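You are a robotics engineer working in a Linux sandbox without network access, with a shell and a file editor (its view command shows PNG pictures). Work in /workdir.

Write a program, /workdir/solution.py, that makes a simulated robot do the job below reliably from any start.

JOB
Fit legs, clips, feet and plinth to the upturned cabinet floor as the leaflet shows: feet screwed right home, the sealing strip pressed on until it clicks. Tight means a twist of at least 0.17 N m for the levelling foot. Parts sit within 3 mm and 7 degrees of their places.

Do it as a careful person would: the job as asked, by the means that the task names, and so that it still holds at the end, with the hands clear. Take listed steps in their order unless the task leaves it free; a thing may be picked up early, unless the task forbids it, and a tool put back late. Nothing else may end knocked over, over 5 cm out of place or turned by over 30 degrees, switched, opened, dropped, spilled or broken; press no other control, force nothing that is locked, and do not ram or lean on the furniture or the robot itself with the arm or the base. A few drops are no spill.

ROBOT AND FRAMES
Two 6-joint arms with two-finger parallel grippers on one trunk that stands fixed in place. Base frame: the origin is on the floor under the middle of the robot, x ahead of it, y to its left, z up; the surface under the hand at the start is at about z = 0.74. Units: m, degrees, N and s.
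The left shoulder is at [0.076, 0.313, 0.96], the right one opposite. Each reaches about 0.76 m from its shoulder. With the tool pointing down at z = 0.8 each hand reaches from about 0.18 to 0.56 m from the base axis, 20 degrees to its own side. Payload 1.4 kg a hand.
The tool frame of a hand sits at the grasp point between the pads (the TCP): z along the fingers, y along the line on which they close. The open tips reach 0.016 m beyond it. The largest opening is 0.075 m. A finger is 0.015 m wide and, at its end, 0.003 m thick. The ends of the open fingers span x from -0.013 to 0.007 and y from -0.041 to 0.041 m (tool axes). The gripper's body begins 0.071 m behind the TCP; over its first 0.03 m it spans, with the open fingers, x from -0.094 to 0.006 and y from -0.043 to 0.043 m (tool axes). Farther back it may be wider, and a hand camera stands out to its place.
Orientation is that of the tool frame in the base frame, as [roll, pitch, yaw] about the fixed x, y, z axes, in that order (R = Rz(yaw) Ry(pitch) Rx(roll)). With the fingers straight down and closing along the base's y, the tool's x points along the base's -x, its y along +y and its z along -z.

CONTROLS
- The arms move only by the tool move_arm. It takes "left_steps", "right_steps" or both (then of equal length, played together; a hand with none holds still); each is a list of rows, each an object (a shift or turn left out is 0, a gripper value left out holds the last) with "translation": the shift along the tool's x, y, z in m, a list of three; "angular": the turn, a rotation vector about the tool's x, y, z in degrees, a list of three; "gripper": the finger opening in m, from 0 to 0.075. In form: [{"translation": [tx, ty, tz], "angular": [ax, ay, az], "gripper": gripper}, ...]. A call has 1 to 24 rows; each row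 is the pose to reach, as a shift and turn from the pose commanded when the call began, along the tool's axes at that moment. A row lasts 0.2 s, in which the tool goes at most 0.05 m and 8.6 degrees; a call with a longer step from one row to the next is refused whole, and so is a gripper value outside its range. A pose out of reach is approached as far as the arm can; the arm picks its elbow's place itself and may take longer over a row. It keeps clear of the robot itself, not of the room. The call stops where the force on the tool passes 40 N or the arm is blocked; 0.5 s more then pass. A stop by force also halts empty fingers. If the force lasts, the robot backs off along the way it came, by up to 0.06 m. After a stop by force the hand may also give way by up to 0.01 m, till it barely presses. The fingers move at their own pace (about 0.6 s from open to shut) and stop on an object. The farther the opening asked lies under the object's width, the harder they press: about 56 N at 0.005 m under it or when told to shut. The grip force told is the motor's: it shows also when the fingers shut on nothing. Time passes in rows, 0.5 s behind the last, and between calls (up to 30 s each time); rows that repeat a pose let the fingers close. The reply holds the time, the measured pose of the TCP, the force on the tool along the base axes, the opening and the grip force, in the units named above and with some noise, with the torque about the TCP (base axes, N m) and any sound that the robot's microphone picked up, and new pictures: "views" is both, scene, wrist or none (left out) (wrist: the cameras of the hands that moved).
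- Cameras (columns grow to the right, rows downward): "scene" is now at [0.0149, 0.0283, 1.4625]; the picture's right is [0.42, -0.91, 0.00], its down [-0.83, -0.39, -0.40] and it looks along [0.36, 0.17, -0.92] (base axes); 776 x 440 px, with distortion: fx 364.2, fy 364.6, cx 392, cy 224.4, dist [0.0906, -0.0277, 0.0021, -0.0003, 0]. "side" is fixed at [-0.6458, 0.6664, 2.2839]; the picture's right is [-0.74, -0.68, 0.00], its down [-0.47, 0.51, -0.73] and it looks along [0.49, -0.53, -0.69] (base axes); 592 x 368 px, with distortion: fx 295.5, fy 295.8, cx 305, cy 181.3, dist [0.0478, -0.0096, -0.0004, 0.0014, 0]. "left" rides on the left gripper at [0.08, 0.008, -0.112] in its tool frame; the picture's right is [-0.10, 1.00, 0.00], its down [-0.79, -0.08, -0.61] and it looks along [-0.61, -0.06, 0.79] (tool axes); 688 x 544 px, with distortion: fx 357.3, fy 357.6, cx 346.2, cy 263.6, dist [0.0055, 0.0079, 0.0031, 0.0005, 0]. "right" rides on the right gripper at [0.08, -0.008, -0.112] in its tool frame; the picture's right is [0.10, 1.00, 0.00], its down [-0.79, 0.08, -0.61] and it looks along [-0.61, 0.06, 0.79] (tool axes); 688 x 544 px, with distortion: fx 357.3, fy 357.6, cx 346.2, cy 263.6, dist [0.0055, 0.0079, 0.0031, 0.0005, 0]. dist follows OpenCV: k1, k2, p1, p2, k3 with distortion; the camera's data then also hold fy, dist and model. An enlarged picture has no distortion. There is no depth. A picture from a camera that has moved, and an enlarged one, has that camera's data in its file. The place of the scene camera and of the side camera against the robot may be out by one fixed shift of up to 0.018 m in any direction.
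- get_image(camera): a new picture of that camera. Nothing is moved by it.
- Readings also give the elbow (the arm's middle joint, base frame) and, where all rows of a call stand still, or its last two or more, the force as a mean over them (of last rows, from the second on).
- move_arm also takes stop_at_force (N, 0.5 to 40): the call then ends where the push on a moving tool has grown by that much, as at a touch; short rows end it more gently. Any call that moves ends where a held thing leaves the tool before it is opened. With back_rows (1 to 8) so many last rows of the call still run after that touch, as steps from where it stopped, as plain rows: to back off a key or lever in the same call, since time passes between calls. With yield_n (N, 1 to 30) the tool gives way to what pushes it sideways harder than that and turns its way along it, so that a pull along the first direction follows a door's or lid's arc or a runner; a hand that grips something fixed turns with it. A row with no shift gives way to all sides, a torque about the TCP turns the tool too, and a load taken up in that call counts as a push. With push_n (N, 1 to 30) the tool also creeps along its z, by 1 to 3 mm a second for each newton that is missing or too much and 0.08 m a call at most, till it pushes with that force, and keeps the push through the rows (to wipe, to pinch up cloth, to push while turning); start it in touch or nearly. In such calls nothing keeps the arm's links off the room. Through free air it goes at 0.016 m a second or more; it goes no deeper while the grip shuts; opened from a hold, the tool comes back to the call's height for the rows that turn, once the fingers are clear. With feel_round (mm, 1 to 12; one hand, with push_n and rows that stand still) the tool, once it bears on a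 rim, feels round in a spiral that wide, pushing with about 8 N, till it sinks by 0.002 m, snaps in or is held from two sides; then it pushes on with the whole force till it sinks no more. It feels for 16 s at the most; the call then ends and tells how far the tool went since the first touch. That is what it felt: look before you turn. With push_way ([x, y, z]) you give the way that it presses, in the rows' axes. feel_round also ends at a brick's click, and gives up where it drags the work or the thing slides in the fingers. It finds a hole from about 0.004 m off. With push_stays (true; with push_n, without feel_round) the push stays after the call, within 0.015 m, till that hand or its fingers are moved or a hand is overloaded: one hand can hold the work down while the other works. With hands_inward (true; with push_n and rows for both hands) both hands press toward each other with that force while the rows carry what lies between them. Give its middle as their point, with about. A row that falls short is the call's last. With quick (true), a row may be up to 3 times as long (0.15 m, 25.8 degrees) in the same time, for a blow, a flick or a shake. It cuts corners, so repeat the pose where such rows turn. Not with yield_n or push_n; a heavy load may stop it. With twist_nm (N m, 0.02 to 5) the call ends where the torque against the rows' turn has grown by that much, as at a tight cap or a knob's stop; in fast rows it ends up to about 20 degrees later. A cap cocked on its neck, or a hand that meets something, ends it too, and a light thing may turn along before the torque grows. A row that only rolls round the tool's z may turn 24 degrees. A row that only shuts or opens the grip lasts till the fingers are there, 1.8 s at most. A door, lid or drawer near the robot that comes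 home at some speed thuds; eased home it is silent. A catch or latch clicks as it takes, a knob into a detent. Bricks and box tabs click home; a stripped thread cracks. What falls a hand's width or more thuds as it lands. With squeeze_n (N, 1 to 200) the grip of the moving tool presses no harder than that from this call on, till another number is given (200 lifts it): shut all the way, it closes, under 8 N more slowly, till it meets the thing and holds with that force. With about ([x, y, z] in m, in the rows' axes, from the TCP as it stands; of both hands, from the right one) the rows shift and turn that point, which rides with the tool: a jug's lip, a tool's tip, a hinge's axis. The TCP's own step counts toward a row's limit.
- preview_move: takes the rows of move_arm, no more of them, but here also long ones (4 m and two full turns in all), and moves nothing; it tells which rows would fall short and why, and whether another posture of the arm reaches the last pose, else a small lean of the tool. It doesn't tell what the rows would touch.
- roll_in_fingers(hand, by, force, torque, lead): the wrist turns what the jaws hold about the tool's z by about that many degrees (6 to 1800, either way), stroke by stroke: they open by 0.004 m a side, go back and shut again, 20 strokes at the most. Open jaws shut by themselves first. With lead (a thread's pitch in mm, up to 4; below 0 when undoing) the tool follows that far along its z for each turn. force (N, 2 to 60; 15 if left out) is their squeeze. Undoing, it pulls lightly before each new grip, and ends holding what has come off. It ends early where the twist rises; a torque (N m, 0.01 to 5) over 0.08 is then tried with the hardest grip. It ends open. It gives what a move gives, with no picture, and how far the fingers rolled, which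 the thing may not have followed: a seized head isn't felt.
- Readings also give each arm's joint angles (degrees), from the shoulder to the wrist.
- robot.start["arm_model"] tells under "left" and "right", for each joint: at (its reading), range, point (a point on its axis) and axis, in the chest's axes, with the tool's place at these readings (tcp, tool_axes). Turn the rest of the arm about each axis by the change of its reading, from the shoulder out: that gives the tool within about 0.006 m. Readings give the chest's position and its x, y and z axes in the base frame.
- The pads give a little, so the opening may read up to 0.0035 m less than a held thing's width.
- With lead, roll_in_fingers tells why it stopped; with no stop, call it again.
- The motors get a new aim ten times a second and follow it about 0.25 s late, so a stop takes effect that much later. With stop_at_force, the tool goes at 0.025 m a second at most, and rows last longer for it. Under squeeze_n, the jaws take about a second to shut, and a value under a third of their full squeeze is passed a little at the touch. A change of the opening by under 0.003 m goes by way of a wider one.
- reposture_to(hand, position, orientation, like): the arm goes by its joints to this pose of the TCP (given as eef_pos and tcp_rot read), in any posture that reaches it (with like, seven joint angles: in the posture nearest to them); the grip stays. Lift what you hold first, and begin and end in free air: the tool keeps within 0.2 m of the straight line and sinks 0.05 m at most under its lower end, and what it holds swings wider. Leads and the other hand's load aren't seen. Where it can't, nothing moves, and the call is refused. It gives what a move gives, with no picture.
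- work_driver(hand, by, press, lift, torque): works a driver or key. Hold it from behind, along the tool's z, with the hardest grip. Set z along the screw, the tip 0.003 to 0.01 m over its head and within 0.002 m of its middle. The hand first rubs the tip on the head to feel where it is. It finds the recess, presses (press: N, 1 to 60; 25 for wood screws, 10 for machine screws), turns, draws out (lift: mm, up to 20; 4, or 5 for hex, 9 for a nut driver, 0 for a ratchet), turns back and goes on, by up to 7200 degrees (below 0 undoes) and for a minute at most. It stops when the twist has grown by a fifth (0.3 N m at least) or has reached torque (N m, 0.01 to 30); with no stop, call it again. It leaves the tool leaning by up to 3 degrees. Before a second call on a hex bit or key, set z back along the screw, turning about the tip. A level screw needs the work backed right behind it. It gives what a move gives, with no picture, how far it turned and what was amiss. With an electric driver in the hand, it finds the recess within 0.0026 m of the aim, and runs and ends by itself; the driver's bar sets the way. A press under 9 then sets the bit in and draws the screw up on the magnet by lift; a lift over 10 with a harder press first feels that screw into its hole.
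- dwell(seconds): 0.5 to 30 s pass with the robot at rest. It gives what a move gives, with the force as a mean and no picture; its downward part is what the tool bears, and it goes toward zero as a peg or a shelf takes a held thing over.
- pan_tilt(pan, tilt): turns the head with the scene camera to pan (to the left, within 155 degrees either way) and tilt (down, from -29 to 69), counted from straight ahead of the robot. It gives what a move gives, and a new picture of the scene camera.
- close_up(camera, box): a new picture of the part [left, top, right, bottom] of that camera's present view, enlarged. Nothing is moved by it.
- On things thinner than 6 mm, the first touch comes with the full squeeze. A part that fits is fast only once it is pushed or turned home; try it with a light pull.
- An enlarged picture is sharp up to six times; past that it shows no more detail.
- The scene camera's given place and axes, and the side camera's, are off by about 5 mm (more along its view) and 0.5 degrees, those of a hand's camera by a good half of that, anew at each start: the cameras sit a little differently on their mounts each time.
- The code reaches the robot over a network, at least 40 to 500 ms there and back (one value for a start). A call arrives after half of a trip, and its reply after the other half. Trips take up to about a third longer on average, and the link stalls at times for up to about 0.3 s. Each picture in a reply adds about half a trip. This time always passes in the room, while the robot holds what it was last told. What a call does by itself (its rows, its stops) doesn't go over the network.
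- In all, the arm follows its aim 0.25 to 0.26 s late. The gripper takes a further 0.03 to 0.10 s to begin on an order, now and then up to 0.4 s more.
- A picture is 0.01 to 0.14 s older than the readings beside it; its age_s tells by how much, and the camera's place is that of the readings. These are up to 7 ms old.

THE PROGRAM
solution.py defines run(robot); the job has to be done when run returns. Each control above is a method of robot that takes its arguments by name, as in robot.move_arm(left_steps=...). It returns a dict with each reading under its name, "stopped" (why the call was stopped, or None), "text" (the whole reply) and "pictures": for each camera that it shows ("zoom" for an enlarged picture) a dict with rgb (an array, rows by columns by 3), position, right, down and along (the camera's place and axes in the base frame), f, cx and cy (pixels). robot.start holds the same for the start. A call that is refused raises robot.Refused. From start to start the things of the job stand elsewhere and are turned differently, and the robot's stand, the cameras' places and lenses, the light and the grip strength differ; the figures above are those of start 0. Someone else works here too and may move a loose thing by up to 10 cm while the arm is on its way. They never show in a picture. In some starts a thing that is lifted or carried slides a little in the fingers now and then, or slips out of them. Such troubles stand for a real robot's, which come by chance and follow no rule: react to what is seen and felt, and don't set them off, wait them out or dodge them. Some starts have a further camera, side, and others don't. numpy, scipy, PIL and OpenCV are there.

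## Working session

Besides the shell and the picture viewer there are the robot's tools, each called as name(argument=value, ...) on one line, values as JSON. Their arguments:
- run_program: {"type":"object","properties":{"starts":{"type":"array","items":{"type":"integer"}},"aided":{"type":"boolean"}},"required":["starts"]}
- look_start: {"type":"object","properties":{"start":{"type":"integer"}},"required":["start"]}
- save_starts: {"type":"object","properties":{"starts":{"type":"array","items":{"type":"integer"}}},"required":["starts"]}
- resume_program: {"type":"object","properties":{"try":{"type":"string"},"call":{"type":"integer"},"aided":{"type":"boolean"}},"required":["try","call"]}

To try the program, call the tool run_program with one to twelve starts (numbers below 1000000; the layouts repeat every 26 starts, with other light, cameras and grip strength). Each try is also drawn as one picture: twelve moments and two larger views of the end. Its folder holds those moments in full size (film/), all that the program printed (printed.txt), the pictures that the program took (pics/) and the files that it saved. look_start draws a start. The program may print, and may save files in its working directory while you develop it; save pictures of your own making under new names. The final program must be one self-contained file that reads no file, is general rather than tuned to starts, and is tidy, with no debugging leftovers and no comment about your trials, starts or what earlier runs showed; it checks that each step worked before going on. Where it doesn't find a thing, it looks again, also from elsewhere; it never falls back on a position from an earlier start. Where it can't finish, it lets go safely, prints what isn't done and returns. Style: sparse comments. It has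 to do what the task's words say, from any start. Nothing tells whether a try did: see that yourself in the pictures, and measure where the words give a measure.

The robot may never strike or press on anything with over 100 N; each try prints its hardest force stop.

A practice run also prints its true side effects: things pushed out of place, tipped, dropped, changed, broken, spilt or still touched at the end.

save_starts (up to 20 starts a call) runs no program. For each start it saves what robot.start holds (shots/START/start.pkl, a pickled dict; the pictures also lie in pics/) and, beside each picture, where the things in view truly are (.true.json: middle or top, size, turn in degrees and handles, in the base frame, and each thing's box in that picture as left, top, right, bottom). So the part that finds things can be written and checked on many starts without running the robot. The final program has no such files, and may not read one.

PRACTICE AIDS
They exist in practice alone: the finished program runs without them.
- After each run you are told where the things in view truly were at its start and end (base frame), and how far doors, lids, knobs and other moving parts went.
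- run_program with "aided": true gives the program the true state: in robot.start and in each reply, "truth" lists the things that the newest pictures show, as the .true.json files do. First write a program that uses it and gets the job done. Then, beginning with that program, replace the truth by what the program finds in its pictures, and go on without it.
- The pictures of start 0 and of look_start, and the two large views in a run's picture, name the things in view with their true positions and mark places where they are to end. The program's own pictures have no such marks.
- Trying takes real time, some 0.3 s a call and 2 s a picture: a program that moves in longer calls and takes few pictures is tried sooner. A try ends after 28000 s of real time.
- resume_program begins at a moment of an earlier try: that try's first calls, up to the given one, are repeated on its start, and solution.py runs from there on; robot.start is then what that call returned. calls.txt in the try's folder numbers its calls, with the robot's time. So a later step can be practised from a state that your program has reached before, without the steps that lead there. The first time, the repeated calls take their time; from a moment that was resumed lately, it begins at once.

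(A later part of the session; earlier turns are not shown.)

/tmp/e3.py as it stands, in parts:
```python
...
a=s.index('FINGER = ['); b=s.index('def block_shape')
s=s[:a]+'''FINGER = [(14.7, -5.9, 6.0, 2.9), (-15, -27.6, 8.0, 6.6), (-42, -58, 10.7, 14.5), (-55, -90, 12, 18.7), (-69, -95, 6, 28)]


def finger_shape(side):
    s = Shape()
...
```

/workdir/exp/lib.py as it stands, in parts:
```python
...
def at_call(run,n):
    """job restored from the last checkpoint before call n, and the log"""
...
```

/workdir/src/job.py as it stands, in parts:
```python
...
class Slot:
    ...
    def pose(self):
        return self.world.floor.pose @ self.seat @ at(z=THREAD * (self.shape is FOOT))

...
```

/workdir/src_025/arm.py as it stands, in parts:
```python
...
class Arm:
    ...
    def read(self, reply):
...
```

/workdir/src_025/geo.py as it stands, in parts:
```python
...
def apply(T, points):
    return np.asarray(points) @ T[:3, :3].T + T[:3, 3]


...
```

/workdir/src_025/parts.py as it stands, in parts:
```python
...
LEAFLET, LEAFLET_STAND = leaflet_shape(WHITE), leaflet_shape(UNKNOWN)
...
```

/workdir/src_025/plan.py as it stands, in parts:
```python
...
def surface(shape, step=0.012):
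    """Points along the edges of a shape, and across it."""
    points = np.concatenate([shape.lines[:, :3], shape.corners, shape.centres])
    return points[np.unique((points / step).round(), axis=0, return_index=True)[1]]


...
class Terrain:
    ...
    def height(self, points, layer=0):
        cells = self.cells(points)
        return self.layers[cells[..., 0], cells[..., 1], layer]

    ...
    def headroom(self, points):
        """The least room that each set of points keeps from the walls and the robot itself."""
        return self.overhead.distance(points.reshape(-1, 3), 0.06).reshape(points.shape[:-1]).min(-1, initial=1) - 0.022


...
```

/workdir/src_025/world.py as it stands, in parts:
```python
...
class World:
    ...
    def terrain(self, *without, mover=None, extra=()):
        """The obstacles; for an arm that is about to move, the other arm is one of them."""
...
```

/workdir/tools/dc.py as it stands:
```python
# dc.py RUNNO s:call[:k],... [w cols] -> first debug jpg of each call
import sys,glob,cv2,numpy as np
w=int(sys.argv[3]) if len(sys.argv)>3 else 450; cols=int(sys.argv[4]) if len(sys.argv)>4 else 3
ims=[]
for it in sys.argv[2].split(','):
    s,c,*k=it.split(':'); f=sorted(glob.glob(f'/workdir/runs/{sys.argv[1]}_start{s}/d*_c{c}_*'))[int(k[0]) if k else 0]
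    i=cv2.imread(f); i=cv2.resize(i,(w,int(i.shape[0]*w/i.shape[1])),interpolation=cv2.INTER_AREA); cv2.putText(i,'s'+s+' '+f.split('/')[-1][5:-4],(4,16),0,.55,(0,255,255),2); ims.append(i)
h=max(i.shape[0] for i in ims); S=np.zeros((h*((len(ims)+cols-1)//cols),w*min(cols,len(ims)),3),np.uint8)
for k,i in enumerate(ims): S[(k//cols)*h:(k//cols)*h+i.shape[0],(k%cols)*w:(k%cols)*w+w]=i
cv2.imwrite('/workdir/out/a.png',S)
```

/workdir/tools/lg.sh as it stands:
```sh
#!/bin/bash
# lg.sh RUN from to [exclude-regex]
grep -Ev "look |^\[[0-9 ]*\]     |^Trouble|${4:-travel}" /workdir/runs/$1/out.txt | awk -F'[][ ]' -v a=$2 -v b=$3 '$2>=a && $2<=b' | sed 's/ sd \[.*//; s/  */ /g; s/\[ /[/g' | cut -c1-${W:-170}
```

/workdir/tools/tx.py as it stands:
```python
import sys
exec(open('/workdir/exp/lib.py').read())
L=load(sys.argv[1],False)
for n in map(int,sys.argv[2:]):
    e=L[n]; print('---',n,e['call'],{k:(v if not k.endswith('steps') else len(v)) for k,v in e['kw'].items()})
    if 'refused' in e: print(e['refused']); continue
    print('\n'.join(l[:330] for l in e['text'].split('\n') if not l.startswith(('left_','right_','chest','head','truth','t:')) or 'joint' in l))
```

```bash
cd /workdir && cat src/arm.py; W=200 tools/lg.sh 025_start24 640 680 xxxx | head -40
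```

```text
# ---------------------------------------------------------------- the arms

SIDE = {'left': -1.0, 'right': 1.0}
LOW = np.radians([-140, -88, 14, -88, -88, -118])
HIGH = np.radians([140, 118, 175, 88, 88, 118])
UPPER, FORE, BEND, WRIST = 0.264, 0.25224, math.radians(13.76), 0.074
TOOL = np.array([0.0439, 0.0, 0.166])
LINKS = [[((-55, 55), (-55, 55), (-70, 310))], [((-48, 48), (-48, 48), (-45, 285))],
         [((-45, 45), (-45, 45), (-35, 110)), ((-100, -45), (-35, 35), (39, 109))]]
OPEN = 0.075
SLACK = np.radians([0.04, 0.15, 0.12, 0.45, 0.35, 0.55])
STIFFNESS = np.array([350, 350, 450, 33, 33, 33])

# What an arm's readings may be out by: the lean and place of its base, each joint's zero, its give
# under weight and its play, the camera's seat, and a remainder that changes as the arm moves.
LEAN, PLACE, ZERO, GIVE, PLAY, SEAT, REST = (slice(*s) for s in (
    (0, 2), (2, 5), (5, 11), (11, 17), (17, 23), (23, 29), (29, 35)))
ERRORS, DOUBT = np.zeros(35), np.zeros(35)
ERRORS[GIVE], ERRORS[PLAY] = np.radians([0, 0.03, 0.05, 0.5, 0.4, 0.1]), math.radians(-0.06)
DOUBT[LEAN], DOUBT[PLACE], DOUBT[ZERO] = math.radians(0.8), 0.012, np.radians([1.2, 1, 1, 2.2, 2, 2])
DOUBT[GIVE], DOUBT[PLAY] = np.radians([0.01, 0.04, 0.08, 0.35, 0.3, 0.2]), math.radians(0.05)
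DOUBT[SEAT], DOUBT[REST] = np.diag(spreads(0.3, (1.6, 1.6, 3.2))) ** 0.5, np.diag(spreads(0.12, 0.5)) ** 0.5


def root(hand):
    return np.array([0.06, -0.3 * SIDE[hand], 0.96])


def chain(hand, g):
    """The tool's pose, and the axis and a point of each joint, for one or many sets of joint angles."""
    turn, lift, elbow, wrist, yaw, roll = np.moveaxis(np.asarray(g)[..., None], -2, 0)
    out = np.concatenate([np.cos(turn), np.sin(turn), 0 * turn], -1)
    across = np.concatenate([-np.sin(turn), np.cos(turn), 0 * turn], -1)
    links = [np.sin(t) * out + np.cos(t) * UP for t in (lift, lift + elbow - BEND, lift + elbow + wrist)]
    points = [root(hand) + 0 * out]
    for link in (0.02 * out, UPPER * links[0], FORE * links[1], WRIST * links[2], 0 * out):
        points.append(points[-1] + link)
    x = np.cross(across, links[2])
    y, z = np.cos(yaw) * across + np.sin(yaw) * links[2], np.cos(yaw) * links[2] - np.sin(yaw) * across
    T = np.zeros(out.shape[:-1] + (4, 4))
    T[..., :3, :3] = np.stack([np.cos(roll) * x + np.sin(roll) * y, np.cos(roll) * y - np.sin(roll) * x, z], -1)
    T[..., :3, 3], T[..., 3, 3] = points[5] + T[..., :3, :3] @ TOOL, 1
    return T, np.stack([UP + 0 * out, across, across, across, x, z], -2), np.stack(points, -2)


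def inverse(hand, T):
    """Joint angles for one or many tool poses, and how many degrees they keep from their limits."""
    R = T[..., :3, :3]
    w = T[..., :3, 3] - R @ TOOL - root(hand)
    turn = np.arctan2(w[..., 1], w[..., 0])
    c, s = np.cos(turn)[..., None], np.sin(turn)[..., None]
    out, across = R[..., 0, :] * c + R[..., 1, :] * s, R[..., 1, :] * c - R[..., 0, :] * s
    pitch = np.arctan2(out[..., 2], R[..., 2, 2]) % (2 * math.pi)
    pitch = np.where(pitch > 5.3, pitch - 2 * math.pi, pitch)
    r, h = np.hypot(w[..., 0], w[..., 1]) - 0.02 - WRIST * np.sin(pitch), w[..., 2] - WRIST * np.cos(pitch)
    cosine = (r * r + h * h - UPPER ** 2 - FORE ** 2) / (2 * UPPER * FORE)
    bend = np.arccos(np.clip(cosine, -1, 1))
    lift = np.arctan2(r, h) - np.arctan2(FORE * np.sin(bend), UPPER + FORE * np.cos(bend))
    g = np.stack([turn, lift, bend + BEND, pitch - lift - bend - BEND,
                  -np.arcsin(np.clip(across[..., 2], -1, 1)), np.arctan2(across[..., 0], across[..., 1])], -1)
    room = np.degrees(np.minimum(g - LOW, HIGH - g))
    room[..., 2] = np.minimum(room[..., 2], 200 * (1 - cosine) - 4)
    room[..., 0] = np.minimum(room[..., 0], 500 * (np.hypot(w[..., 0], w[..., 1]) - 0.09))
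    return g, room.min(-1)


def jacobian(axes, points, p):
    """Turn and shift at point p for each joint, in the base's axes."""
    return np.concatenate([axes, np.cross(axes, p - points)], 1).T


def weight_torques(hand, g):
    T, axes, points = chain(hand, g)
    masses = [(1.3, points[1:3].mean(0)), (1.0, points[2:4].mean(0)), (0.5, points[3:5].mean(0)),
              (0.9, points[5] + T[:3, :3] @ [0.005, 0, 0.05])]
    return sum(-9.8 * mass * jacobian(axes, points, p)[5] * (np.arange(6) <= i + 1 + (i == 3))
               for i, (mass, p) in enumerate(masses))


def read_pose(reply, hand):
    turn = Rotation.from_euler('xyz', reply[hand + '_tcp_rot'], degrees=True)
    return pose(turn.as_matrix(), reply[hand + '_eef_pos'])


class Trouble(Exception):
    """A step did not go as it should."""


class Stopped(Trouble):
    """The robot ended a move early."""


class Arm:
    """One arm. Poses are true ones: its pictures teach it what its readings are out by."""

    def __init__(self, robot, hand):
        self.robot, self.hand = robot, hand
        self.errors, self.spread = ERRORS.copy(), np.diag(DOUBT ** 2)
        self.mount = inv(read_pose(robot.start, hand)) @ camera_pose(robot.start['pictures'][hand])
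        self.camera = Frame(np.eye(4))
        self.tool = Frame(inv(self.mount), self.camera, HAND)
        self.lens = View(robot.start['pictures'][hand], self.camera)
        self.fingers = [Frame(np.eye(4), self.tool, finger_shape(side)) for side in (-1, 1)]
        self.links = [Frame(np.eye(4), None, block_shape(ROBOT, *blocks)) for blocks in LINKS]
        self.bodies = [self.tool] + self.fingers + self.links
        self.load, self.grasp, self.mishaps, self.exit, self.heard, self.partner = None, None, 0, [], '', None
        self.way, self.lead, self.trim, self.adrift = np.zeros(6), np.zeros(6), np.zeros(6), True
        self.g = self.goal = self.sent = self.seen_at = inverse(hand, read_pose(robot.start, hand))[0]
        self.read(robot.start)

    def read(self, reply):
        g = inverse(self.hand, read_pose(reply, self.hand))[0]
        lag, moved = self.sent - g, g - self.g
        self.way = np.where(abs(moved) > 0.003, np.sign(np.where(abs(lag) > 0.002, lag, moved)), self.way)
        self.g, self.reply, self.picture = g, reply, reply.get('pictures', {}).get(self.hand)
        self.width, self.grip_force = reply[self.hand + '_width'], reply[self.hand + '_grasp_force']
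        self.force, self.moment = (np.array(reply[self.hand + key]) for key in ('_ft_force', '_moment'))
        self.place_hand()

    def place_hand(self):
        mount = twisted(self.mount, self.errors[SEAT])
        self.camera.local, self.tool.local = self.truly(self.g, self.way) @ mount, inv(mount)
        for side, finger in zip((-1, 1), self.fingers):
            finger.local = at(0, side * self.width / 2 / MM)
        _, axes, points = chain(self.hand, self.g + self.errors[ZERO])
        for link, a, b in zip(self.links, points[1:], points[2:]):
            link.local = self.base @ pose(np.stack([np.cross(axes[1], unit(b - a)), axes[1], unit(b - a)], 1), a)

    @property
    def pose(self):
        return self.tool.pose

    @property
    def base(self):
        return pose(rot([*self.errors[LEAN], 0]), root(self.hand) + self.errors[PLACE]) @ pose(None, -root(self.hand))

    def is_near(self, T):
        distance, turn = gap(self.pose, T)
        return distance < 0.022 and turn < 20

    def excess(self, g, way):
        return self.errors[ZERO] + self.errors[GIVE] * weight_torques(self.hand, g) + self.errors[PLAY] * way

    def truly(self, g, way=0):
        return twisted(self.base @ chain(self.hand, g + self.excess(g, way))[0], self.errors[REST])

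    def roughly(self, T):
        """Joint readings for many true poses, and their room, leaving out the small errors."""
        g, room = inverse(self.hand, inv(self.base) @ T)
        g = g - self.errors[ZERO]
        return g, np.minimum(room, np.degrees(np.minimum(g - LOW, HIGH - g).min(-1)))

    def bones(self, T):
        """Points along the arm from the elbow to the wrist, with the tool at T."""
        points = apply(self.base, chain(self.hand, g := self.solve(T))[2])
        return np.vstack([np.linspace(points[2], points[3], 6), points[4], (points[4] + 2 * self.motor(g).mean(0)) / 3])

    def motor(self, g):
        """The corners of the motor that stands out from the wrist, for one or many sets of joint readings."""
        _, axes, points = chain(self.hand, g + self.errors[ZERO])
        out, across = axes[..., 4:5, :], axes[..., 3:4, :]
        corners = across * [[1], [1], [-1], [-1]] + np.cross(out, across) * [[1], [-1], [1], [-1]]
        return apply(self.base, points[..., 4:5, :] - 0.1 * out + 0.034 * corners)

    def solve(self, T, way=0):
        true = inverse(self.hand, inv(self.base) @ T @ inv(twisted(np.eye(4), self.errors[REST])))[0]
        return true - self.excess(true - self.errors[ZERO], way)

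    def sensitivity(self):
        """How the camera's pose, in its own axes, goes with the errors."""
        C = inv(self.base) @ self.camera.pose
        _, axes, points = chain(self.hand, self.g + self.excess(self.g, self.way))
        own = np.kron(np.eye(2), C[:3, :3].T)
        joints = own @ jacobian(axes, points, C[:3, 3])
        T = inv(self.base) @ self.pose
        return np.hstack([own @ jacobian(np.eye(3)[:2], root(self.hand), C[:3, 3]), own[:, 3:], joints,
                          joints * weight_torques(self.hand, self.g), joints * self.way, np.eye(6),
                          own @ jacobian(T[:3, :3].T, T[:3, 3], C[:3, 3]), own[:, 3:] @ T[:3, :3]])

    def expect_camera(self):
        kept = math.exp(-0.03 - np.linalg.norm(self.g - self.seen_at) / 0.5)
        self.errors[REST] *= kept
        self.spread[REST] *= kept
        self.spread[:, REST] *= kept
        self.spread[REST, REST] += np.diag((1 - kept ** 2) * DOUBT[REST] ** 2)
        self.seen_at = self.g
        self.place_hand()
        J = self.sensitivity()
        self.camera.expect(J @ self.spread @ J.T)
        self.gain = self.spread @ J.T @ self.camera.weight

    def learn(self):
        """Takes the camera's fitted pose into the errors."""
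        fitted, gain, before = self.camera.local, self.gain, self.camera.weight
        news = np.linalg.inv(self.camera.spread) - before
        news = news @ np.linalg.inv(np.eye(6) + spreads(0.06, 0.2) @ news)
        self.spread = self.spread - gain @ (np.linalg.inv(before) - np.linalg.inv(before + news)) @ gain.T
        self.spread = (self.spread + self.spread.T) / 2
        for _ in range(3):
            self.place_hand()
            self.errors = self.errors + gain @ twist(self.camera.local, fitted)
        self.place_hand()

    def send(self, aims, grip=None, pace=1.0, **options):
        """Moves through the joint aims, at a share of the full pace."""
        rows, last = [], self.sent
        for aim in np.clip(aims, LOW - 0.015, HIGH + 0.015):
            count = 1
            while True:
                steps = last + np.arange(count + 1)[:, None] / count * (aim - last)
                poses = chain(self.hand, steps)[0]
                load = max(max(d / 0.047, a / 8.2) for d, a in map(gap, poses, poses[1:]))
                load = max(load, abs(steps[1] - last).max() / 0.19) / pace
                if load <= 1:
                    break
                count = max(count + 1, int(count * load))
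            rows += zip(steps[1:], poses[1:])
            last = aim
        while rows:
            start, steps, way = chain(self.hand, self.sent)[0], [], [self.sent]
            for g, T in rows[:24]:
                step = twist(start, T)
                if np.linalg.norm(step[:3]) > 2.6:
                    break
                steps.append({'translation': step[3:].tolist(), 'angular': np.degrees(step[:3]).tolist()})
                if grip is not None:
                    steps[-1]['gripper'] = float(np.clip(grip, 0, OPEN))
                way.append(g)
            rows, self.sent = rows[len(steps):], way[-1]
            asked = {key: value for key, value in options.items() if key != 'views' or not rows}
            self.read(self.robot.move_arm(**{self.hand + '_steps': steps}, **asked))
            self.heard += self.reply['text'].lower()
            short = 'out of reach' in self.reply['text'] or gap(*chain(self.hand, [self.g, self.sent])[0])[0] > 0.035
            if self.reply['stopped'] or short:
                reached = np.linalg.norm(way - self.g, axis=1).argmin()
                self.exit = self.exit or [self.truly(way[max(reached - 1, 0)])]
                self.partner.read(self.reply)
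                for arm in (self, self.partner):
                    arm.sent, arm.goal, arm.trim, arm.adrift = arm.g, arm.g, np.zeros(6), True
                raise Stopped(f"the {self.hand} arm stopped: {self.reply['stopped'] or 'out of reach'}")
            if self.load is not None and self.width < 0.006:
                raise Trouble(f'the {NAME[self.load.shape]} slipped out of the hand')

    def anchor(self):
        """Makes the robot's commanded pose a known one again. Needs free air."""
        T = chain(self.hand, self.g)[0]
        angles = Rotation.from_matrix(T[:3, :3]).as_euler('xyz', degrees=True)
        try:
            reply = self.robot.reposture_to(hand=self.hand, position=T[:3, 3].tolist(), orientation=angles.tolist(),
                                            like=self.reply[self.hand + '_joint angles'])
        except self.robot.Refused:
            return
        self.sent = self.goal = self.g
        self.trim, self.adrift = np.zeros(6), False
        self.read(reply)

    def aims(self, goals):
        """Joint aims for these joint goals, led by what the joints' friction holds back."""
        aims, turned = [], self.goal
        for g in goals:
            moving = abs(g - turned) > 0.0026
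            self.lead = np.where(moving, np.sign(g - turned), self.lead)
            turned = np.where(moving | (self.lead * (g - turned) > 0), g, turned)
            aims.append(g + self.lead * (SLACK - self.errors[PLAY]) + self.trim)
        self.goal = turned
        return aims

    def follow(self, poses, grip=None, rest=1, **options):
        aims = self.aims([self.solve(T) for T in poses])
        self.send(aims + aims[-1:] * rest, grip, **options)

    def line(self, T, step=0.012, **options):
        start = self.truly(self.goal)
        distance, turn = gap(start, T)
        count = int(max(distance / step, turn / (step * 250))) + 1
        self.follow([blend(start, T, (i + 1) / count) for i in range(count)], **options)

    def correct(self, T, point, share=0.75):
        """Trims the three big joints by the miss of a point of the tool. Returns the miss."""
        spot = apply(self.pose, point)
        miss = apply(T, point) - spot
        J = jacobian(*chain(self.hand, self.g)[1:], spot)[3:, :3]
        self.trim[:3] = np.clip(self.trim[:3] + share * np.linalg.solve(J.T @ J + 0.001 * np.eye(3), J.T @ miss),
                                -0.02, 0.02)
        return miss

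    def steer(self, poses, point=(0, 0, 0)):
        """Creeps through poses in free air, so that the joints keep their way while it trims. Returns the last miss."""
        for T in poses:
            self.line(T, 0.006)
            miss = self.correct(T, point)
        return miss

    def press(self, T, force, point=(0, 0, 0), **options):
        """Holds the pose while a point of the tool pushes with this force on what stops it."""
        aim = self.aims([self.solve(T)])[0]
        give = jacobian(*chain(self.hand, aim)[1:], apply(T, point))[3:].T @ force / STIFFNESS
        self.send([aim + give * share for share in (0.3, 0.6, 0.85, 1, 1)], **options)

    def grip(self, width, **options):
        self.send([self.sent] * 2, width, **options)

    def settle(self, T, point=(0, 0, 0), within=0.0006):
        """Works a point of the tool to its place in free air."""
        for _ in range(4):
            miss = apply(T, point) - apply(self.pose, point)
            if np.linalg.norm(miss * [1, 1, 0.5]) < within:
                break
            self.correct(T, point)
            self.follow([T])

    def hold(self, part, grasp):
        part.parent, part.local, self.load, self.grasp = self.tool, inv(grasp), part, grasp
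        part.expect(spreads((1.5, 4, 1.5), (2.5, 1, 2.5), part.local) + spreads((0.01, 0.01, 10 * (part.shape is LEG) + 0.01), 0.01))

    def withdraw(self, **options):
        """Leaves the place where it worked by the way noted for that."""
        while self.exit:
            self.line(self.exit.pop(), 0.008, **({} if self.exit else options))
        if self.adrift:
            self.anchor()
[643 1316] entry [-1.43 -0.39 -1.82] F [-0.3 0.2 -2. ]
[647 1320] entry [-1.2 0.78 -2.07] F [-0.4 -0.6 -2.3]
[648 1322] stage 19 [0. 0. 0.] [4.06 0.07 21.87] F [-0.8 -1.1 3.8] M [0.51 -0.04 0.14] 
[649 1324] stage 8 [0. 0. 0.] [7.33 -0.07 12.21] F [-2. 1.9 2.5] M [-0.44 0. 0.08] 
[650 1326] stage -4 [0. 0. 0.] [2.98 -0.11 -1.36] F [-0.5 3.8 4. ] M [-0.44 -0.01 0.1 ] 
[654 1330] close up 0.99 134 [-0.04 0.01 0.04 -0.08 1.13 -0.07]
[654 1330] refit plinth 0.93 123 score 68 [-0.02 -0.08 -0.03 0.22 -0.07 0.15]
[654 1330] FITTED plinth truth: d [-1. -2. 0.] tilt 0/0
[654 1330] FETCH sealing strip [0.25 -0.11 0.76] left cost 15.0 truth: d [10. 2. 2.] tilt 0/1
[654 1330] travel left [0.33 -0.07 0.89] 1 cut 0.0
[655 1344] examine sealing strip q 2.00 ev 1.00 moved [13.26 1.62 2.75] 179 deg truth: d [-3. 0. -1.] tilt 0/180
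[655 1344] travel left [0.34 -0.04 0.89] 1 cut 0.0
[657 1351] examine sealing strip q 1.76 ev 0.93 moved [-2.36 -0.31 -0.79] 179 deg truth: d [-1. 1. 0.] tilt 0/1
[657 1351] plan left cost 9.8 grasp [50. 0. 18.] w 23/35 tilt in part 0 world 1 take 4.3
[657 1351] travel left [0.32 -0.1 0.82] 1 cut 0.0
[658 1355] examine sealing strip q 1.83 ev 1.00 moved [-0.14 -0.12 -0.08] 0 deg truth: d [-1. 1. 0.] tilt 0/1
[663 1362] at [-0.21 0.24 -0.03 -0.57 -1.35 0.84] [-0.8 0.3 1. ]
[664 1363] shut 22.1 of 22.6 59.6 [2.7 -1. 4.6]
[666 1366] close up 1.00 52 [-0.05 -0.01 -0.01 0.1 0.76 -0.53]
[666 1366] refit sealing strip 0.96 52 score 21 [-0.23 -0.25 0.01 -0.86 -0.07 -0.09]
[666 1366] DELIVER sealing strip left [('insert', 4.5)]
[666 1366] travel left [0.22 0.33 0.9 ] 5 cut 20.2
[666 1366] TROUBLE no clear way for the left arm <- advance:2218 deliver:2363 insert:2425 travel:1689
[668 1372] DELIVER sealing strip left [('insert', 5.0)]
[668 1372] travel left [0.23 0.22 0.9 ] 4 cut 16.2
[668 1372] TROUBLE no clear way for the left arm <- advance:2218 deliver:2363 insert:2425 travel:1689
[670 1379] DELIVER sealing strip left [('set_down', 19.3)]
[670 1379] travel left [0.37 -0.04 0.81] 4 cut 16.2
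[670 1379] TROUBLE no clear way for the left arm <- advance:2218 deliver:2363 set_down:2380 travel:1689
[672 1383] DELIVER sealing strip left [('set_down', 20.3)]
[672 1383] travel left [0.34 -0.06 0.81] 5 cut 24.2
[672 1383] TROUBLE no clear way for the left arm <- advance:2218 deliver:2363 set_down:2380 travel:1689
[674 1389] DELIVER sealing strip left [('set_down', 22.5)]
[674 1389] travel left [0.37 -0.03 0.81] 3 cut 16.2
[674 1389] TROUBLE no clear way for the left arm <- advance:2218 deliver:2363 set_down:2380 travel:1689
[676 1394] DELIVER sealing strip left [('set_down', 24.1)]
[676 1394] travel left [0.28 -0.1 0.81] 5 cut 19.9
[676 1394] TROUBLE no clear way for the left arm <- advance:2218 deliver:2363 set_down:2380 travel:1689
[678 1402] DELIVER sealing strip left [('set_down', 24.1)]
[678 1402] travel left [0.36 -0.08 0.81] 4 cut 19.0
```

```bash
cd /workdir && cat exp/pathchk.py; ls runs/025_start24 | head -60 | tr '\n' ' '; python3 tools/dc.py 025 24:658,24:666:0,24:666:1 600 3; cat exp/lib.py
```

```text
exec(open('/workdir/exp/lib.py').read())
np.set_printoptions(precision=0,suppress=True,linewidth=200)
run,n=sys.argv[1],int(sys.argv[2])
job,L,r=at_call(run,n-1); w=job.world; feed(job,L,r,n-1)
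e=L[n]; h='left' if 'left_steps' in e['kw'] else 'right'; arm=w.arms[h]; S=chain(h,arm.sent)[0]; ter=w.terrain(mover=arm)
print('F',e[h+'_ft_force'],e['hardest press of base, trunk or arm so far'] if 'hardest press of base, trunk or arm so far' in e else '', L[n-1].get('hardest press of base, trunk or arm so far'))
for st in e['kw'][h+'_steps']:
    g=inverse(h,twisted(S,np.r_[np.radians(st['angular']),st['translation']]))[0]; T=arm.truly(g)
    pts=apply(T@arm.load.local,surface(arm.load.shape)) if arm.load else apply(T,hand_points(OPEN,OPEN))
    print(np.degrees(g),T[:3,3]*1e3,'low',pts[:,2].min()*1e3//1,'over',np.array([(pts[:,2]-ter.height(pts,l)).min() for l in (0,2,4,7)])*1e3)
calls.txt cp0019.pkl cp0029.pkl cp0042.pkl cp0051.pkl cp0068.pkl cp0079.pkl cp0090.pkl cp0127.pkl cp0138.pkl cp0150.pkl cp0167.pkl cp0178.pkl cp0205.pkl cp0218.pkl cp0229.pkl cp0247.pkl cp0261.pkl cp0278.pkl cp0351.pkl cp0360.pkl cp0372.pkl cp0439.pkl cp0448.pkl cp0461.pkl cp0530.pkl cp0539.pkl cp0551.pkl cp0622.pkl cp0632.pkl cp0654.pkl cp0666.pkl cp0668.pkl cp0670.pkl cp0672.pkl cp0674.pkl cp0676.pkl cp0678.pkl d001_c20_examine.jpg d002_c21_examine.jpg d003_c29_refit.jpg d004_c30_refit.jpg d005_c42_refit.jpg d006_c43_examine.jpg d007_c44_examine.jpg d008_c51_refit.jpg d009_c52_refit.jpg d010_c68_refit.jpg d011_c69_examine.jpg d012_c70_examine.jpg d013_c71_examine.jpg d014_c72_examine.jpg d015_c79_refit.jpg d016_c79_refit.jpg d017_c79_refit.jpg d018_c79_refit.jpg d019_c79_refit.jpg d020_c79_refit.jpg d021_c79_refit.jpg d022_c79_refit.jpg import os,sys
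os.environ['OMP_NUM_THREADS']=os.environ['OPENBLAS_NUM_THREADS']='1'
for f in ['src/geo.py','src/shape.py','src/vision.py','src/parts.py','src/arm.py','src/plan.py','src/find.py','src/world.py','src/job.py','exp/dev.py','exp/harness.py']:
    if os.path.exists('/workdir/'+f): exec(compile(open('/workdir/'+f).read(),'/workdir/'+f,'exec'))
import pickle,time,glob,json
def load(run,pics=True):
    f=open(f'/workdir/runs/{run}/log.pkl','rb'); L=[]
    while True:
        try: e=pickle.load(f)
        except (EOFError,pickle.UnpicklingError): break
        L+=e if isinstance(e,list) else [e]
    if pics:
        for e in L: unpack(e)
    return L
def unpack(e):
    for p in e['pictures'].values():
        if 'jpg' in p and 'rgb' not in p: p['rgb']=cv2.imdecode(p['jpg'],1)[...,::-1].copy()
    return e
def tile(ims,cols,name='a',w=None):
    if w: ims=[cv2.resize(i,(w,int(i.shape[0]*w/i.shape[1])),interpolation=cv2.INTER_AREA) for i in ims]
    h=max(i.shape[0] for i in ims); w=max(i.shape[1] for i in ims)
    S=np.zeros((h*((len(ims)+cols-1)//cols),w*cols,3),np.uint8)
    for k,i in enumerate(ims): S[(k//cols)*h:(k//cols)*h+i.shape[0],(k%cols)*w:(k%cols)*w+i.shape[1]]=i
    cv2.imwrite('/workdir/out/'+name+'.png',S[...,::-1])
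def at_call(run,n):
    """job restored from the last checkpoint before call n, and the log"""
    L=load(run,False); cps=[p for p in sorted(glob.glob(f'/workdir/runs/{run}/cp*.pkl')) if int(p[-8:-4])<=n]
    class R: pass
    r=R(); r.n=int(cps[-1][-8:-4]); r.last=L[r.n]; r.truth=[]; r.floor=None; r.Refused=KeyError
    job=restore(r,cps[-1]); DEV.robot=r; DEV.shots=False; DEV.world=job.world
    for h,a in job.world.arms.items():
        if not hasattr(a,'lens'): a.lens=View(unpack(L[0])['pictures'][h],a.camera)
    return job,L,r
def feed(job,L,r,n):
    """plays the logged arm readings up to call n; returns the arm that moved last"""
    arm=None
    while r.n<n:
        r.n+=1; e=L[r.n]
        if 't' in e: r.last=e
        if e.get('truth') and e['pictures']: r.truth=e['truth']; r.floor=next((t for t in e['truth'] if t['name']=='cabinet floor'),r.floor)
        for h,a in job.world.arms.items():
            if h+'_steps' in e['kw']:
                st=e['kw'][h+'_steps'][-1]; a.sent=inverse(h,twisted(chain(h,a.sent)[0],np.r_[np.radians(st['angular']),st['translation']]))[0]; a.goal=a.sent
                a.read(unpack(e) if r.n==n else {**e,'pictures':{}}); arm=a
                if e['stopped']: a.sent=a.goal=a.g
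            if e['call']=='reposture_to' and e['kw']['hand']==h: a.sent=a.goal=inverse(h,pose(Rotation.from_euler('xyz',e['kw']['orientation'],degrees=True).as_matrix(),e['kw']['position']))[0]
    return arm
```

View /workdir/out/a.png

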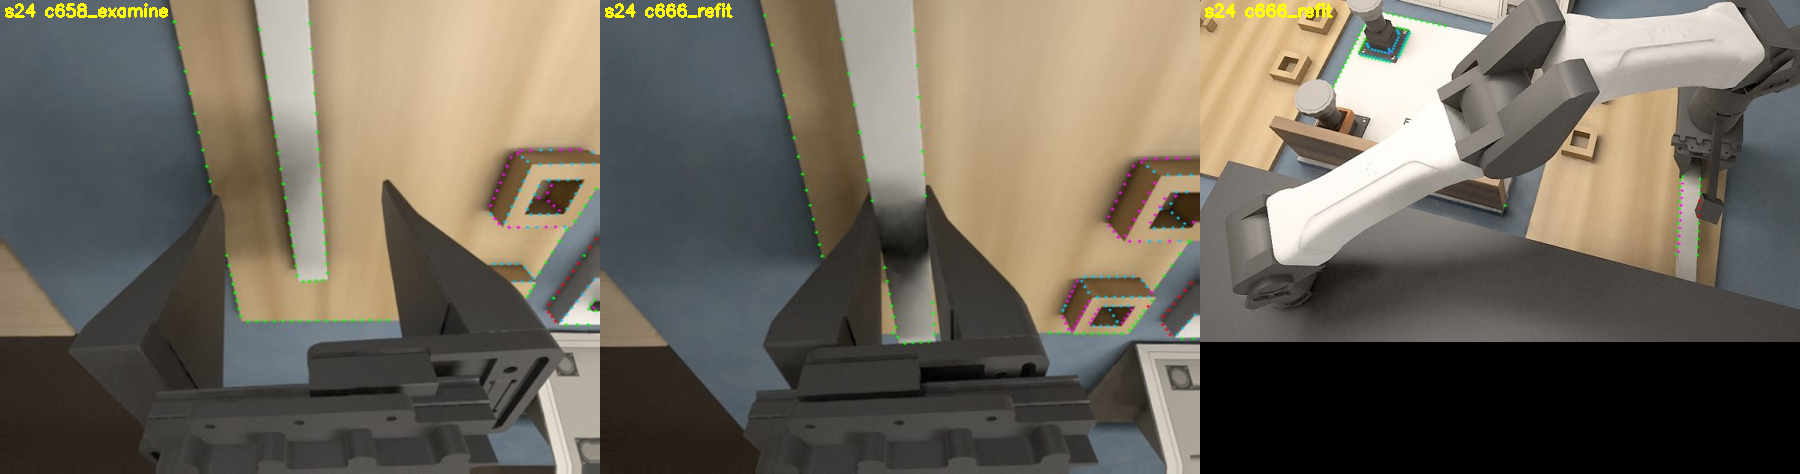

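```bash
cd /workdir && cat > exp/t1.py <<'E'
exec(open('/workdir/exp/lib.py').read())
np.set_printoptions(precision=1,suppress=True,linewidth=200)
job,L,r=at_call('025_start24',666); w=job.world; a=w.laden; p=a.load
print(apply(p.pose,np.array([[-.15,0,0],[.15,0,0.014]]))*1e3, w.slab.pose[:3,3]*1e3)
t=w.terrain(mover=a); pts=apply(p.pose,surface(p.shape)); print(t.headroom(pts)*1e3, (pts[:,2]-t.height(pts,1)).min()*1e3)
print([ (f.shape is LEAFLET_STAND, f.pose[:3,3]*1e3) for f in w.fixtures])
E
python3 exp/t1.py; grep -n "out of reach" runs/025_start*/out.txt | cut -c1-200; python3 tools/tx.py 025_start24 207 | cut -c1-700;  W=170 tools/lg.sh 025_start24 196 212 xxxx
```

```text
[[ 117.6 -124.7  783.7]
 [ 416.   -96.8  803.9]] [23.9 10.1 -3. ]
-11.479472978505912 31.792321864386185
[(True, array([522.2, 328.1, 741. ]))]
runs/025_start14/out.txt:296:Trouble: the left arm stopped: out of reach
runs/025_start14/out.txt:297:[381 894] TROUBLE the left arm stopped: out of reach <- advance:2220 screw:2513 grip:999 send:938
runs/025_start24/out.txt:236:Trouble: the left arm stopped: out of reach
runs/025_start24/out.txt:237:[207 441] TROUBLE the left arm stopped: out of reach <- advance:2224 fetch:2257 travel:1692 send:938
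runs/025_start25/out.txt:245:Trouble: the right arm stopped: out of reach
runs/025_start25/out.txt:246:[179 426] TROUBLE the right arm stopped: out of reach <- advance:2224 fetch:2260 take:2271 line:974 follow:968 send:938
runs/025_start4/out.txt:248:Trouble: the left arm stopped: out of reach
runs/025_start4/out.txt:249:[201 466] TROUBLE the left arm stopped: out of reach <- advance:2224 fetch:2257 travel:1692 send:938
runs/025_start4/out.txt:495:Trouble: the left arm stopped: out of reach
runs/025_start4/out.txt:496:[651 1373] TROUBLE the left arm stopped: out of reach <- recover:2567 grip:999 send:938
runs/025_start4/out.txt:497:Trouble: the left arm stopped: out of reach
runs/025_start4/out.txt:498:[652 1374] TROUBLE the left arm stopped: out of reach <- recover:2567 grip:999 send:938
runs/025_start4/out.txt:499:Trouble: the left arm stopped: out of reach
runs/025_start4/out.txt:500:[653 1375] TROUBLE the left arm stopped: out of reach <- recover:2567 grip:999 send:938
runs/025_start4/out.txt:501:Trouble: the left arm stopped: out of reach
runs/025_start4/out.txt:502:Trouble: the left arm stopped: out of reach
runs/025_start4/out.txt:503:Trouble: the left arm stopped: out of reach
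runs/025_start4/out.txt:504:Trouble: the left arm stopped: out of reach
runs/025_start4/out.txt:505:Trouble: the left arm stopped: out of reach
runs/025_start4/out.txt:506:Trouble: the left arm stopped: out of reach
--- 207 move_arm {'left_steps': 13, 'views': 'wrist'}
left_joint angles: [46.5, 35.5, 0.0, 106.7, 51.6, 63.2, 57.8]
left hand out of reach, approached as far as the arm can: row 12 (row 12: the arm would meet the robot's body; short by 0.003 m and 0.0 degrees)
right_joint angles: [-15.4, -23.2, 0.0, 79.2, 77.4, 88.4, -2.2]
left joints allow a turn about the tool's z of: [30.0, 0.0]
[197 418] entry [0.19 0.14 0.34] F [0.1 0.2 0.2]
[198 420] stage 50 [0. -2. 0.] [-0. -1.76 50.02] F [0.2 0.7 1.3] M [0.01 0.02 -0.02] 
[199 421] stage 38 [0. -2. 0.] [0.19 -1.67 37.66] F [0.3 0.3 0.3] M [0.02 -0.01 -0.03] 
[200 423] stage 27 [0. -2. 0.] [-0.46 -1.97 26.32] F [0.5 0. 0.5] M [0.04 0.01 -0.02] 
[201 425] stage 13 [0. -2. 0.] [0.61 -1.13 13.38] F [-0.7 0.3 1.3] M [0.02 0. -0.03] 
[202 427] stage -3 [0. -2. 0.] [-0.1 -1.37 -0.62] F [-0.2 -1.2 5.8] M [-0.12 -0.01 -0.03] 
[205 431] refit clip 0.96 79 score 44 [0.55 -0.39 0.38 -0.18 -0.62 -1.41]
[205 431] FITTED clip truth: d [-0. -0. 1.] tilt 0/0
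[205 431] FETCH clip [0.19 0.03 0.76] left cost 13.9 truth: d [1. 0. 1.] tilt 0/0
[205 431] travel left [0.26 0.02 0.83] 2 cut 0.0
[206 435] examine clip q 1.75 ev 0.92 moved [-0.12 -1.08 -0.68] 0 deg truth: d [1. 1. 2.] tilt 0/0
[206 435] plan left cost 13.7 grasp [3.5 -5.65 20.06] w 51/63 tilt in part 30 world 30 take 6.2
[206 435] travel left [0.19 0.03 0.82] 3 cut 0.6
[207 441] TROUBLE the left arm stopped: out of reach <- advance:2224 fetch:2257 travel:1692 send:938
[212 447] travel left [0.12 0.58 1. ] 2 cut 0.0
```

```bash
cd /workdir && W=170 tools/lg.sh 025_start4 640 670 xxxx | head -30; python3 tools/tx.py 025_start4 650 | cut -c1-900; python3 exp/pathchk.py 025_start4 650
```

```text
[644 1354] at [0.12 0.07 0.16 0.14 0.23 -0.21] [0.1 0.4 -0.1]
[645 1355] shut 15.8 of 16.0 59.3 [-1.1 -0.5 2.4]
[647 1357] close up 0.98 292 [-0.06 -0.02 0.15 -0.07 -1.92 1.82]
[647 1357] refit plinth 0.92 86 score 43 [-0.05 0.27 0.08 0.18 -0.25 0.51]
[647 1357] DELIVER plinth left [('insert', inf), ('set_down', 10.0), ('hand_over', 46.4)]
[647 1357] travel left [0.37 0.5 0.88] 2 cut 0.0
[649 1365] close up 0.99 293 [-0.07 -0.05 0.08 0.35 -1.78 1.46]
[649 1365] refit plinth 0.39 123 score -0 [-1.05 -1.68 -0.42 3.49 -1.3 -2.22]
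[649 1365] refit plinth 0.40 124 score -7 [-1.03 -1.71 -0.38 3.76 -1.29 -2.31]
[649 1365] refit plinth 0.58 130 score 10 [0.05 -0.01 -0.02 0.11 0.01 0.08]
[649 1365] refit plinth 0.19 103 score -41 [2.48 7.35 1.87 -9.01 4.1 1.4 ]
[649 1365] refit plinth 0.17 95 score -38 [-1.42 -0.25 -1.28 0.18 0.82 -0.84]
[649 1365] refit plinth 0.33 138 score -26 [-1.65 5.42 1.61 -11.63 -1.44 5.34]
[649 1365] refit plinth 0.31 146 score -24 [1.7 5.1 2.25 -13.12 5.64 7. ]
[649 1365] refit plinth 0.20 147 score -58 [1.07 0.97 -2.26 -2.66 3.9 0.87]
[650 1372] TROUBLE the left arm stopped: stopped in row 21 (left hand): the force on the tool passed its limit at 45 N (the readings are from after the stop); the command
[651 1373] TROUBLE the left arm stopped: out of reach <- recover:2567 grip:999 send:938
[652 1374] TROUBLE the left arm stopped: out of reach <- recover:2567 grip:999 send:938
[653 1375] TROUBLE the left arm stopped: out of reach <- recover:2567 grip:999 send:938
[659 1380] END cpu 150 mem 371
--- 650 move_arm {'left_steps': 24}
left_joint angles: [-17.7, 63.8, 0.0, 49.5, 89.8, 114.7, -31.3]
right_joint angles: [-10.6, -21.4, 0.0, 77.7, 79.3, 90.1, 2.9]
left joints allow a turn about the tool's z of: [0.0, 0.0]
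stops so far: 1, the hardest at 45 N
stopped in row 21 (left hand): the force on the tool passed its limit at 45 N (the readings are from after the stop); the commanded pose is now the measured one
F [5.9, -2.4, 13.4]  None
[29. 26. 95. 55.  6. 45.] [366. 497. 879.] low 786.0 over [34. 34. 34. 34.]
[28. 28. 93. 57.  4. 45.] [366. 497. 877.] low 777.0 over [25. 25. 25. 25.]
[28. 30. 90. 60.  2. 44.] [366. 497. 875.] low 768.0 over [16. 16. 16. 16.]
[27. 32. 88. 62. -0. 43.] [366. 497. 873.] low 760.0 over [8. 8. 8. 8.]
[26. 34. 85. 65. -3. 42.] [366. 497. 872.] low 752.0 over [0. 0. 0. 0.]
[25. 37. 83. 68. -5. 41.] [366. 498. 870.] low 744.0 over [-7. -7. -7. -8.]
[24. 39. 80. 70. -7. 41.] [366. 498. 868.] low 737.0 over [-15. -15. -15. -15.]
[24. 42. 77. 73. -8. 40.] [366. 498. 867.] low 730.0 over [-22. -22. -22. -22.]
[ 23.  44.  74.  76. -10.  39.] [366. 498. 865.] low 724.0 over [-28. -28. -28. -28.]
[ 22.  47.  71.  79. -12.  38.] [366. 498. 863.] low 717.0 over [-34. -34. -34. -35.]
[ 22.  49.  68.  82. -14.  36.] [366. 498. 861.] low 712.0 over [-40. -40. -40. -40.]
[ 21.  52.  64.  85. -15.  35.] [366. 498. 860.] low 706.0 over [-46. -46. -46. -46.]
[ 20.  55.  61.  88. -17.  34.] [366. 498. 858.] low 701.0 over [-51. -51. -51. -51.]
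[ 20.  58.  57.  89. -19.  33.] [374. 501. 851.] low 693.0 over [-59. -59. -59. -59.]
[ 20.  62.  53.  89. -20.  32.] [385. 505. 841.] low 684.0 over [-68. -68. -68. -68.]
[ 19.  65.  49.  89. -21.  30.] [396. 509. 831.] low 674.0 over [-78. -78. -78. -79.]
[ 19.  69.  44.  89. -23.  29.] [408. 513. 820.] low 664.0 over [-88. -88. -88. -95.]
[ 18.  73.  38.  89. -24.  28.] [421. 517. 807.] low 654.0 over [ -98.  -98.  -98. -105.]
[ 18.  78.  30.  89. -25.  26.] [437. 522. 793.] low 643.0 over [-109. -109. -109. -109.]
[ 18.  83.  22.  89. -26.  25.] [452. 527. 783.] low 638.0 over [-114. -114. -114. -114.]
[ 18.  87.  14.  89. -26.  25.] [465. 531. 774.] low 634.0 over [-111. -111. -118. -118.]
[ 17.  89.  14.  89. -27.  23.] [461. 529. 764.] low 623.0 over [-129. -129. -129. -129.]
[ 17.  90.  14.  89. -29.  22.] [456. 527. 754.] low 612.0 over [-140. -140. -140. -140.]
[ 17.  92.  14.  89. -30.  20.] [452. 526. 745.] low 602.0 over [-150. -150. -150. -150.]
```

```bash
cd /workdir && for x in 14:381 4:201 25:179 4:651 4:652; do python3 tools/tx.py 025_start${x%:*} ${x#*:} | grep -v "^right_joint\|stops so far" | cut -c1-420; done; grep -h "out of reach" runs/0*/out.txt | grep TROUBLE | wc -l; python3 tools/dc.py 025 4:647:0,4:647:1,4:649:0,4:649:1,4:649:4,4:649:5 600 3
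```

```text
--- 381 move_arm {'left_steps': 2}
left_joint angles: [36.3, 43.8, 0.0, 67.4, 68.1, 98.2, 96.4]
left hand out of reach, approached as far as the arm can: row 1 (row 1: the arm can't take that pose from this posture; short by 0.0 m and 3.0 degrees)
left joints allow a turn about the tool's z of: [220.0, -20.0]
--- 201 move_arm {'left_steps': 17, 'views': 'wrist'}
left_joint angles: [-14.6, 5.8, 0.0, 147.0, 32.0, 111.1, -54.1]
left hand out of reach, approached as far as the arm can: row 15 (row 15: the arm would meet the robot's body; short by 0.001 m and 3.0 degrees)
left joints allow a turn about the tool's z of: [0.0, -110.0]
--- 179 move_arm {'right_steps': 6}
left_joint angles: [-75.5, 11.0, 0.0, 88.0, 83.4, 94.1, -0.4]
right hand out of reach, approached as far as the arm can: row 4 (row 4: the arm would meet the robot's body; short by 0.003 m and 0.0 degrees)
right joints allow a turn about the tool's z of: [150.0, 0.0]
--- 651 move_arm {'left_steps': 2}
left_joint angles: [-17.9, 63.7, 0.0, 50.4, 90.8, 114.2, -32.0]
left hand out of reach, approached as far as the arm can: row 1 (row 1: joint 4 at its end (1 is at the shoulder); short by 0.003 m and 1.0 degrees)
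left joints allow a turn about the tool's z of: [0.0, 0.0]
--- 652 move_arm {'left_steps': 2}
left_joint angles: [-17.9, 63.7, 0.0, 50.3, 90.8, 114.3, -32.1]
left hand out of reach, approached as far as the arm can: row 1 (row 1: joint 4 at its end (1 is at the shoulder); short by 0.008 m and 2.0 degrees)
left joints allow a turn about the tool's z of: [0.0, 0.0]
21
```

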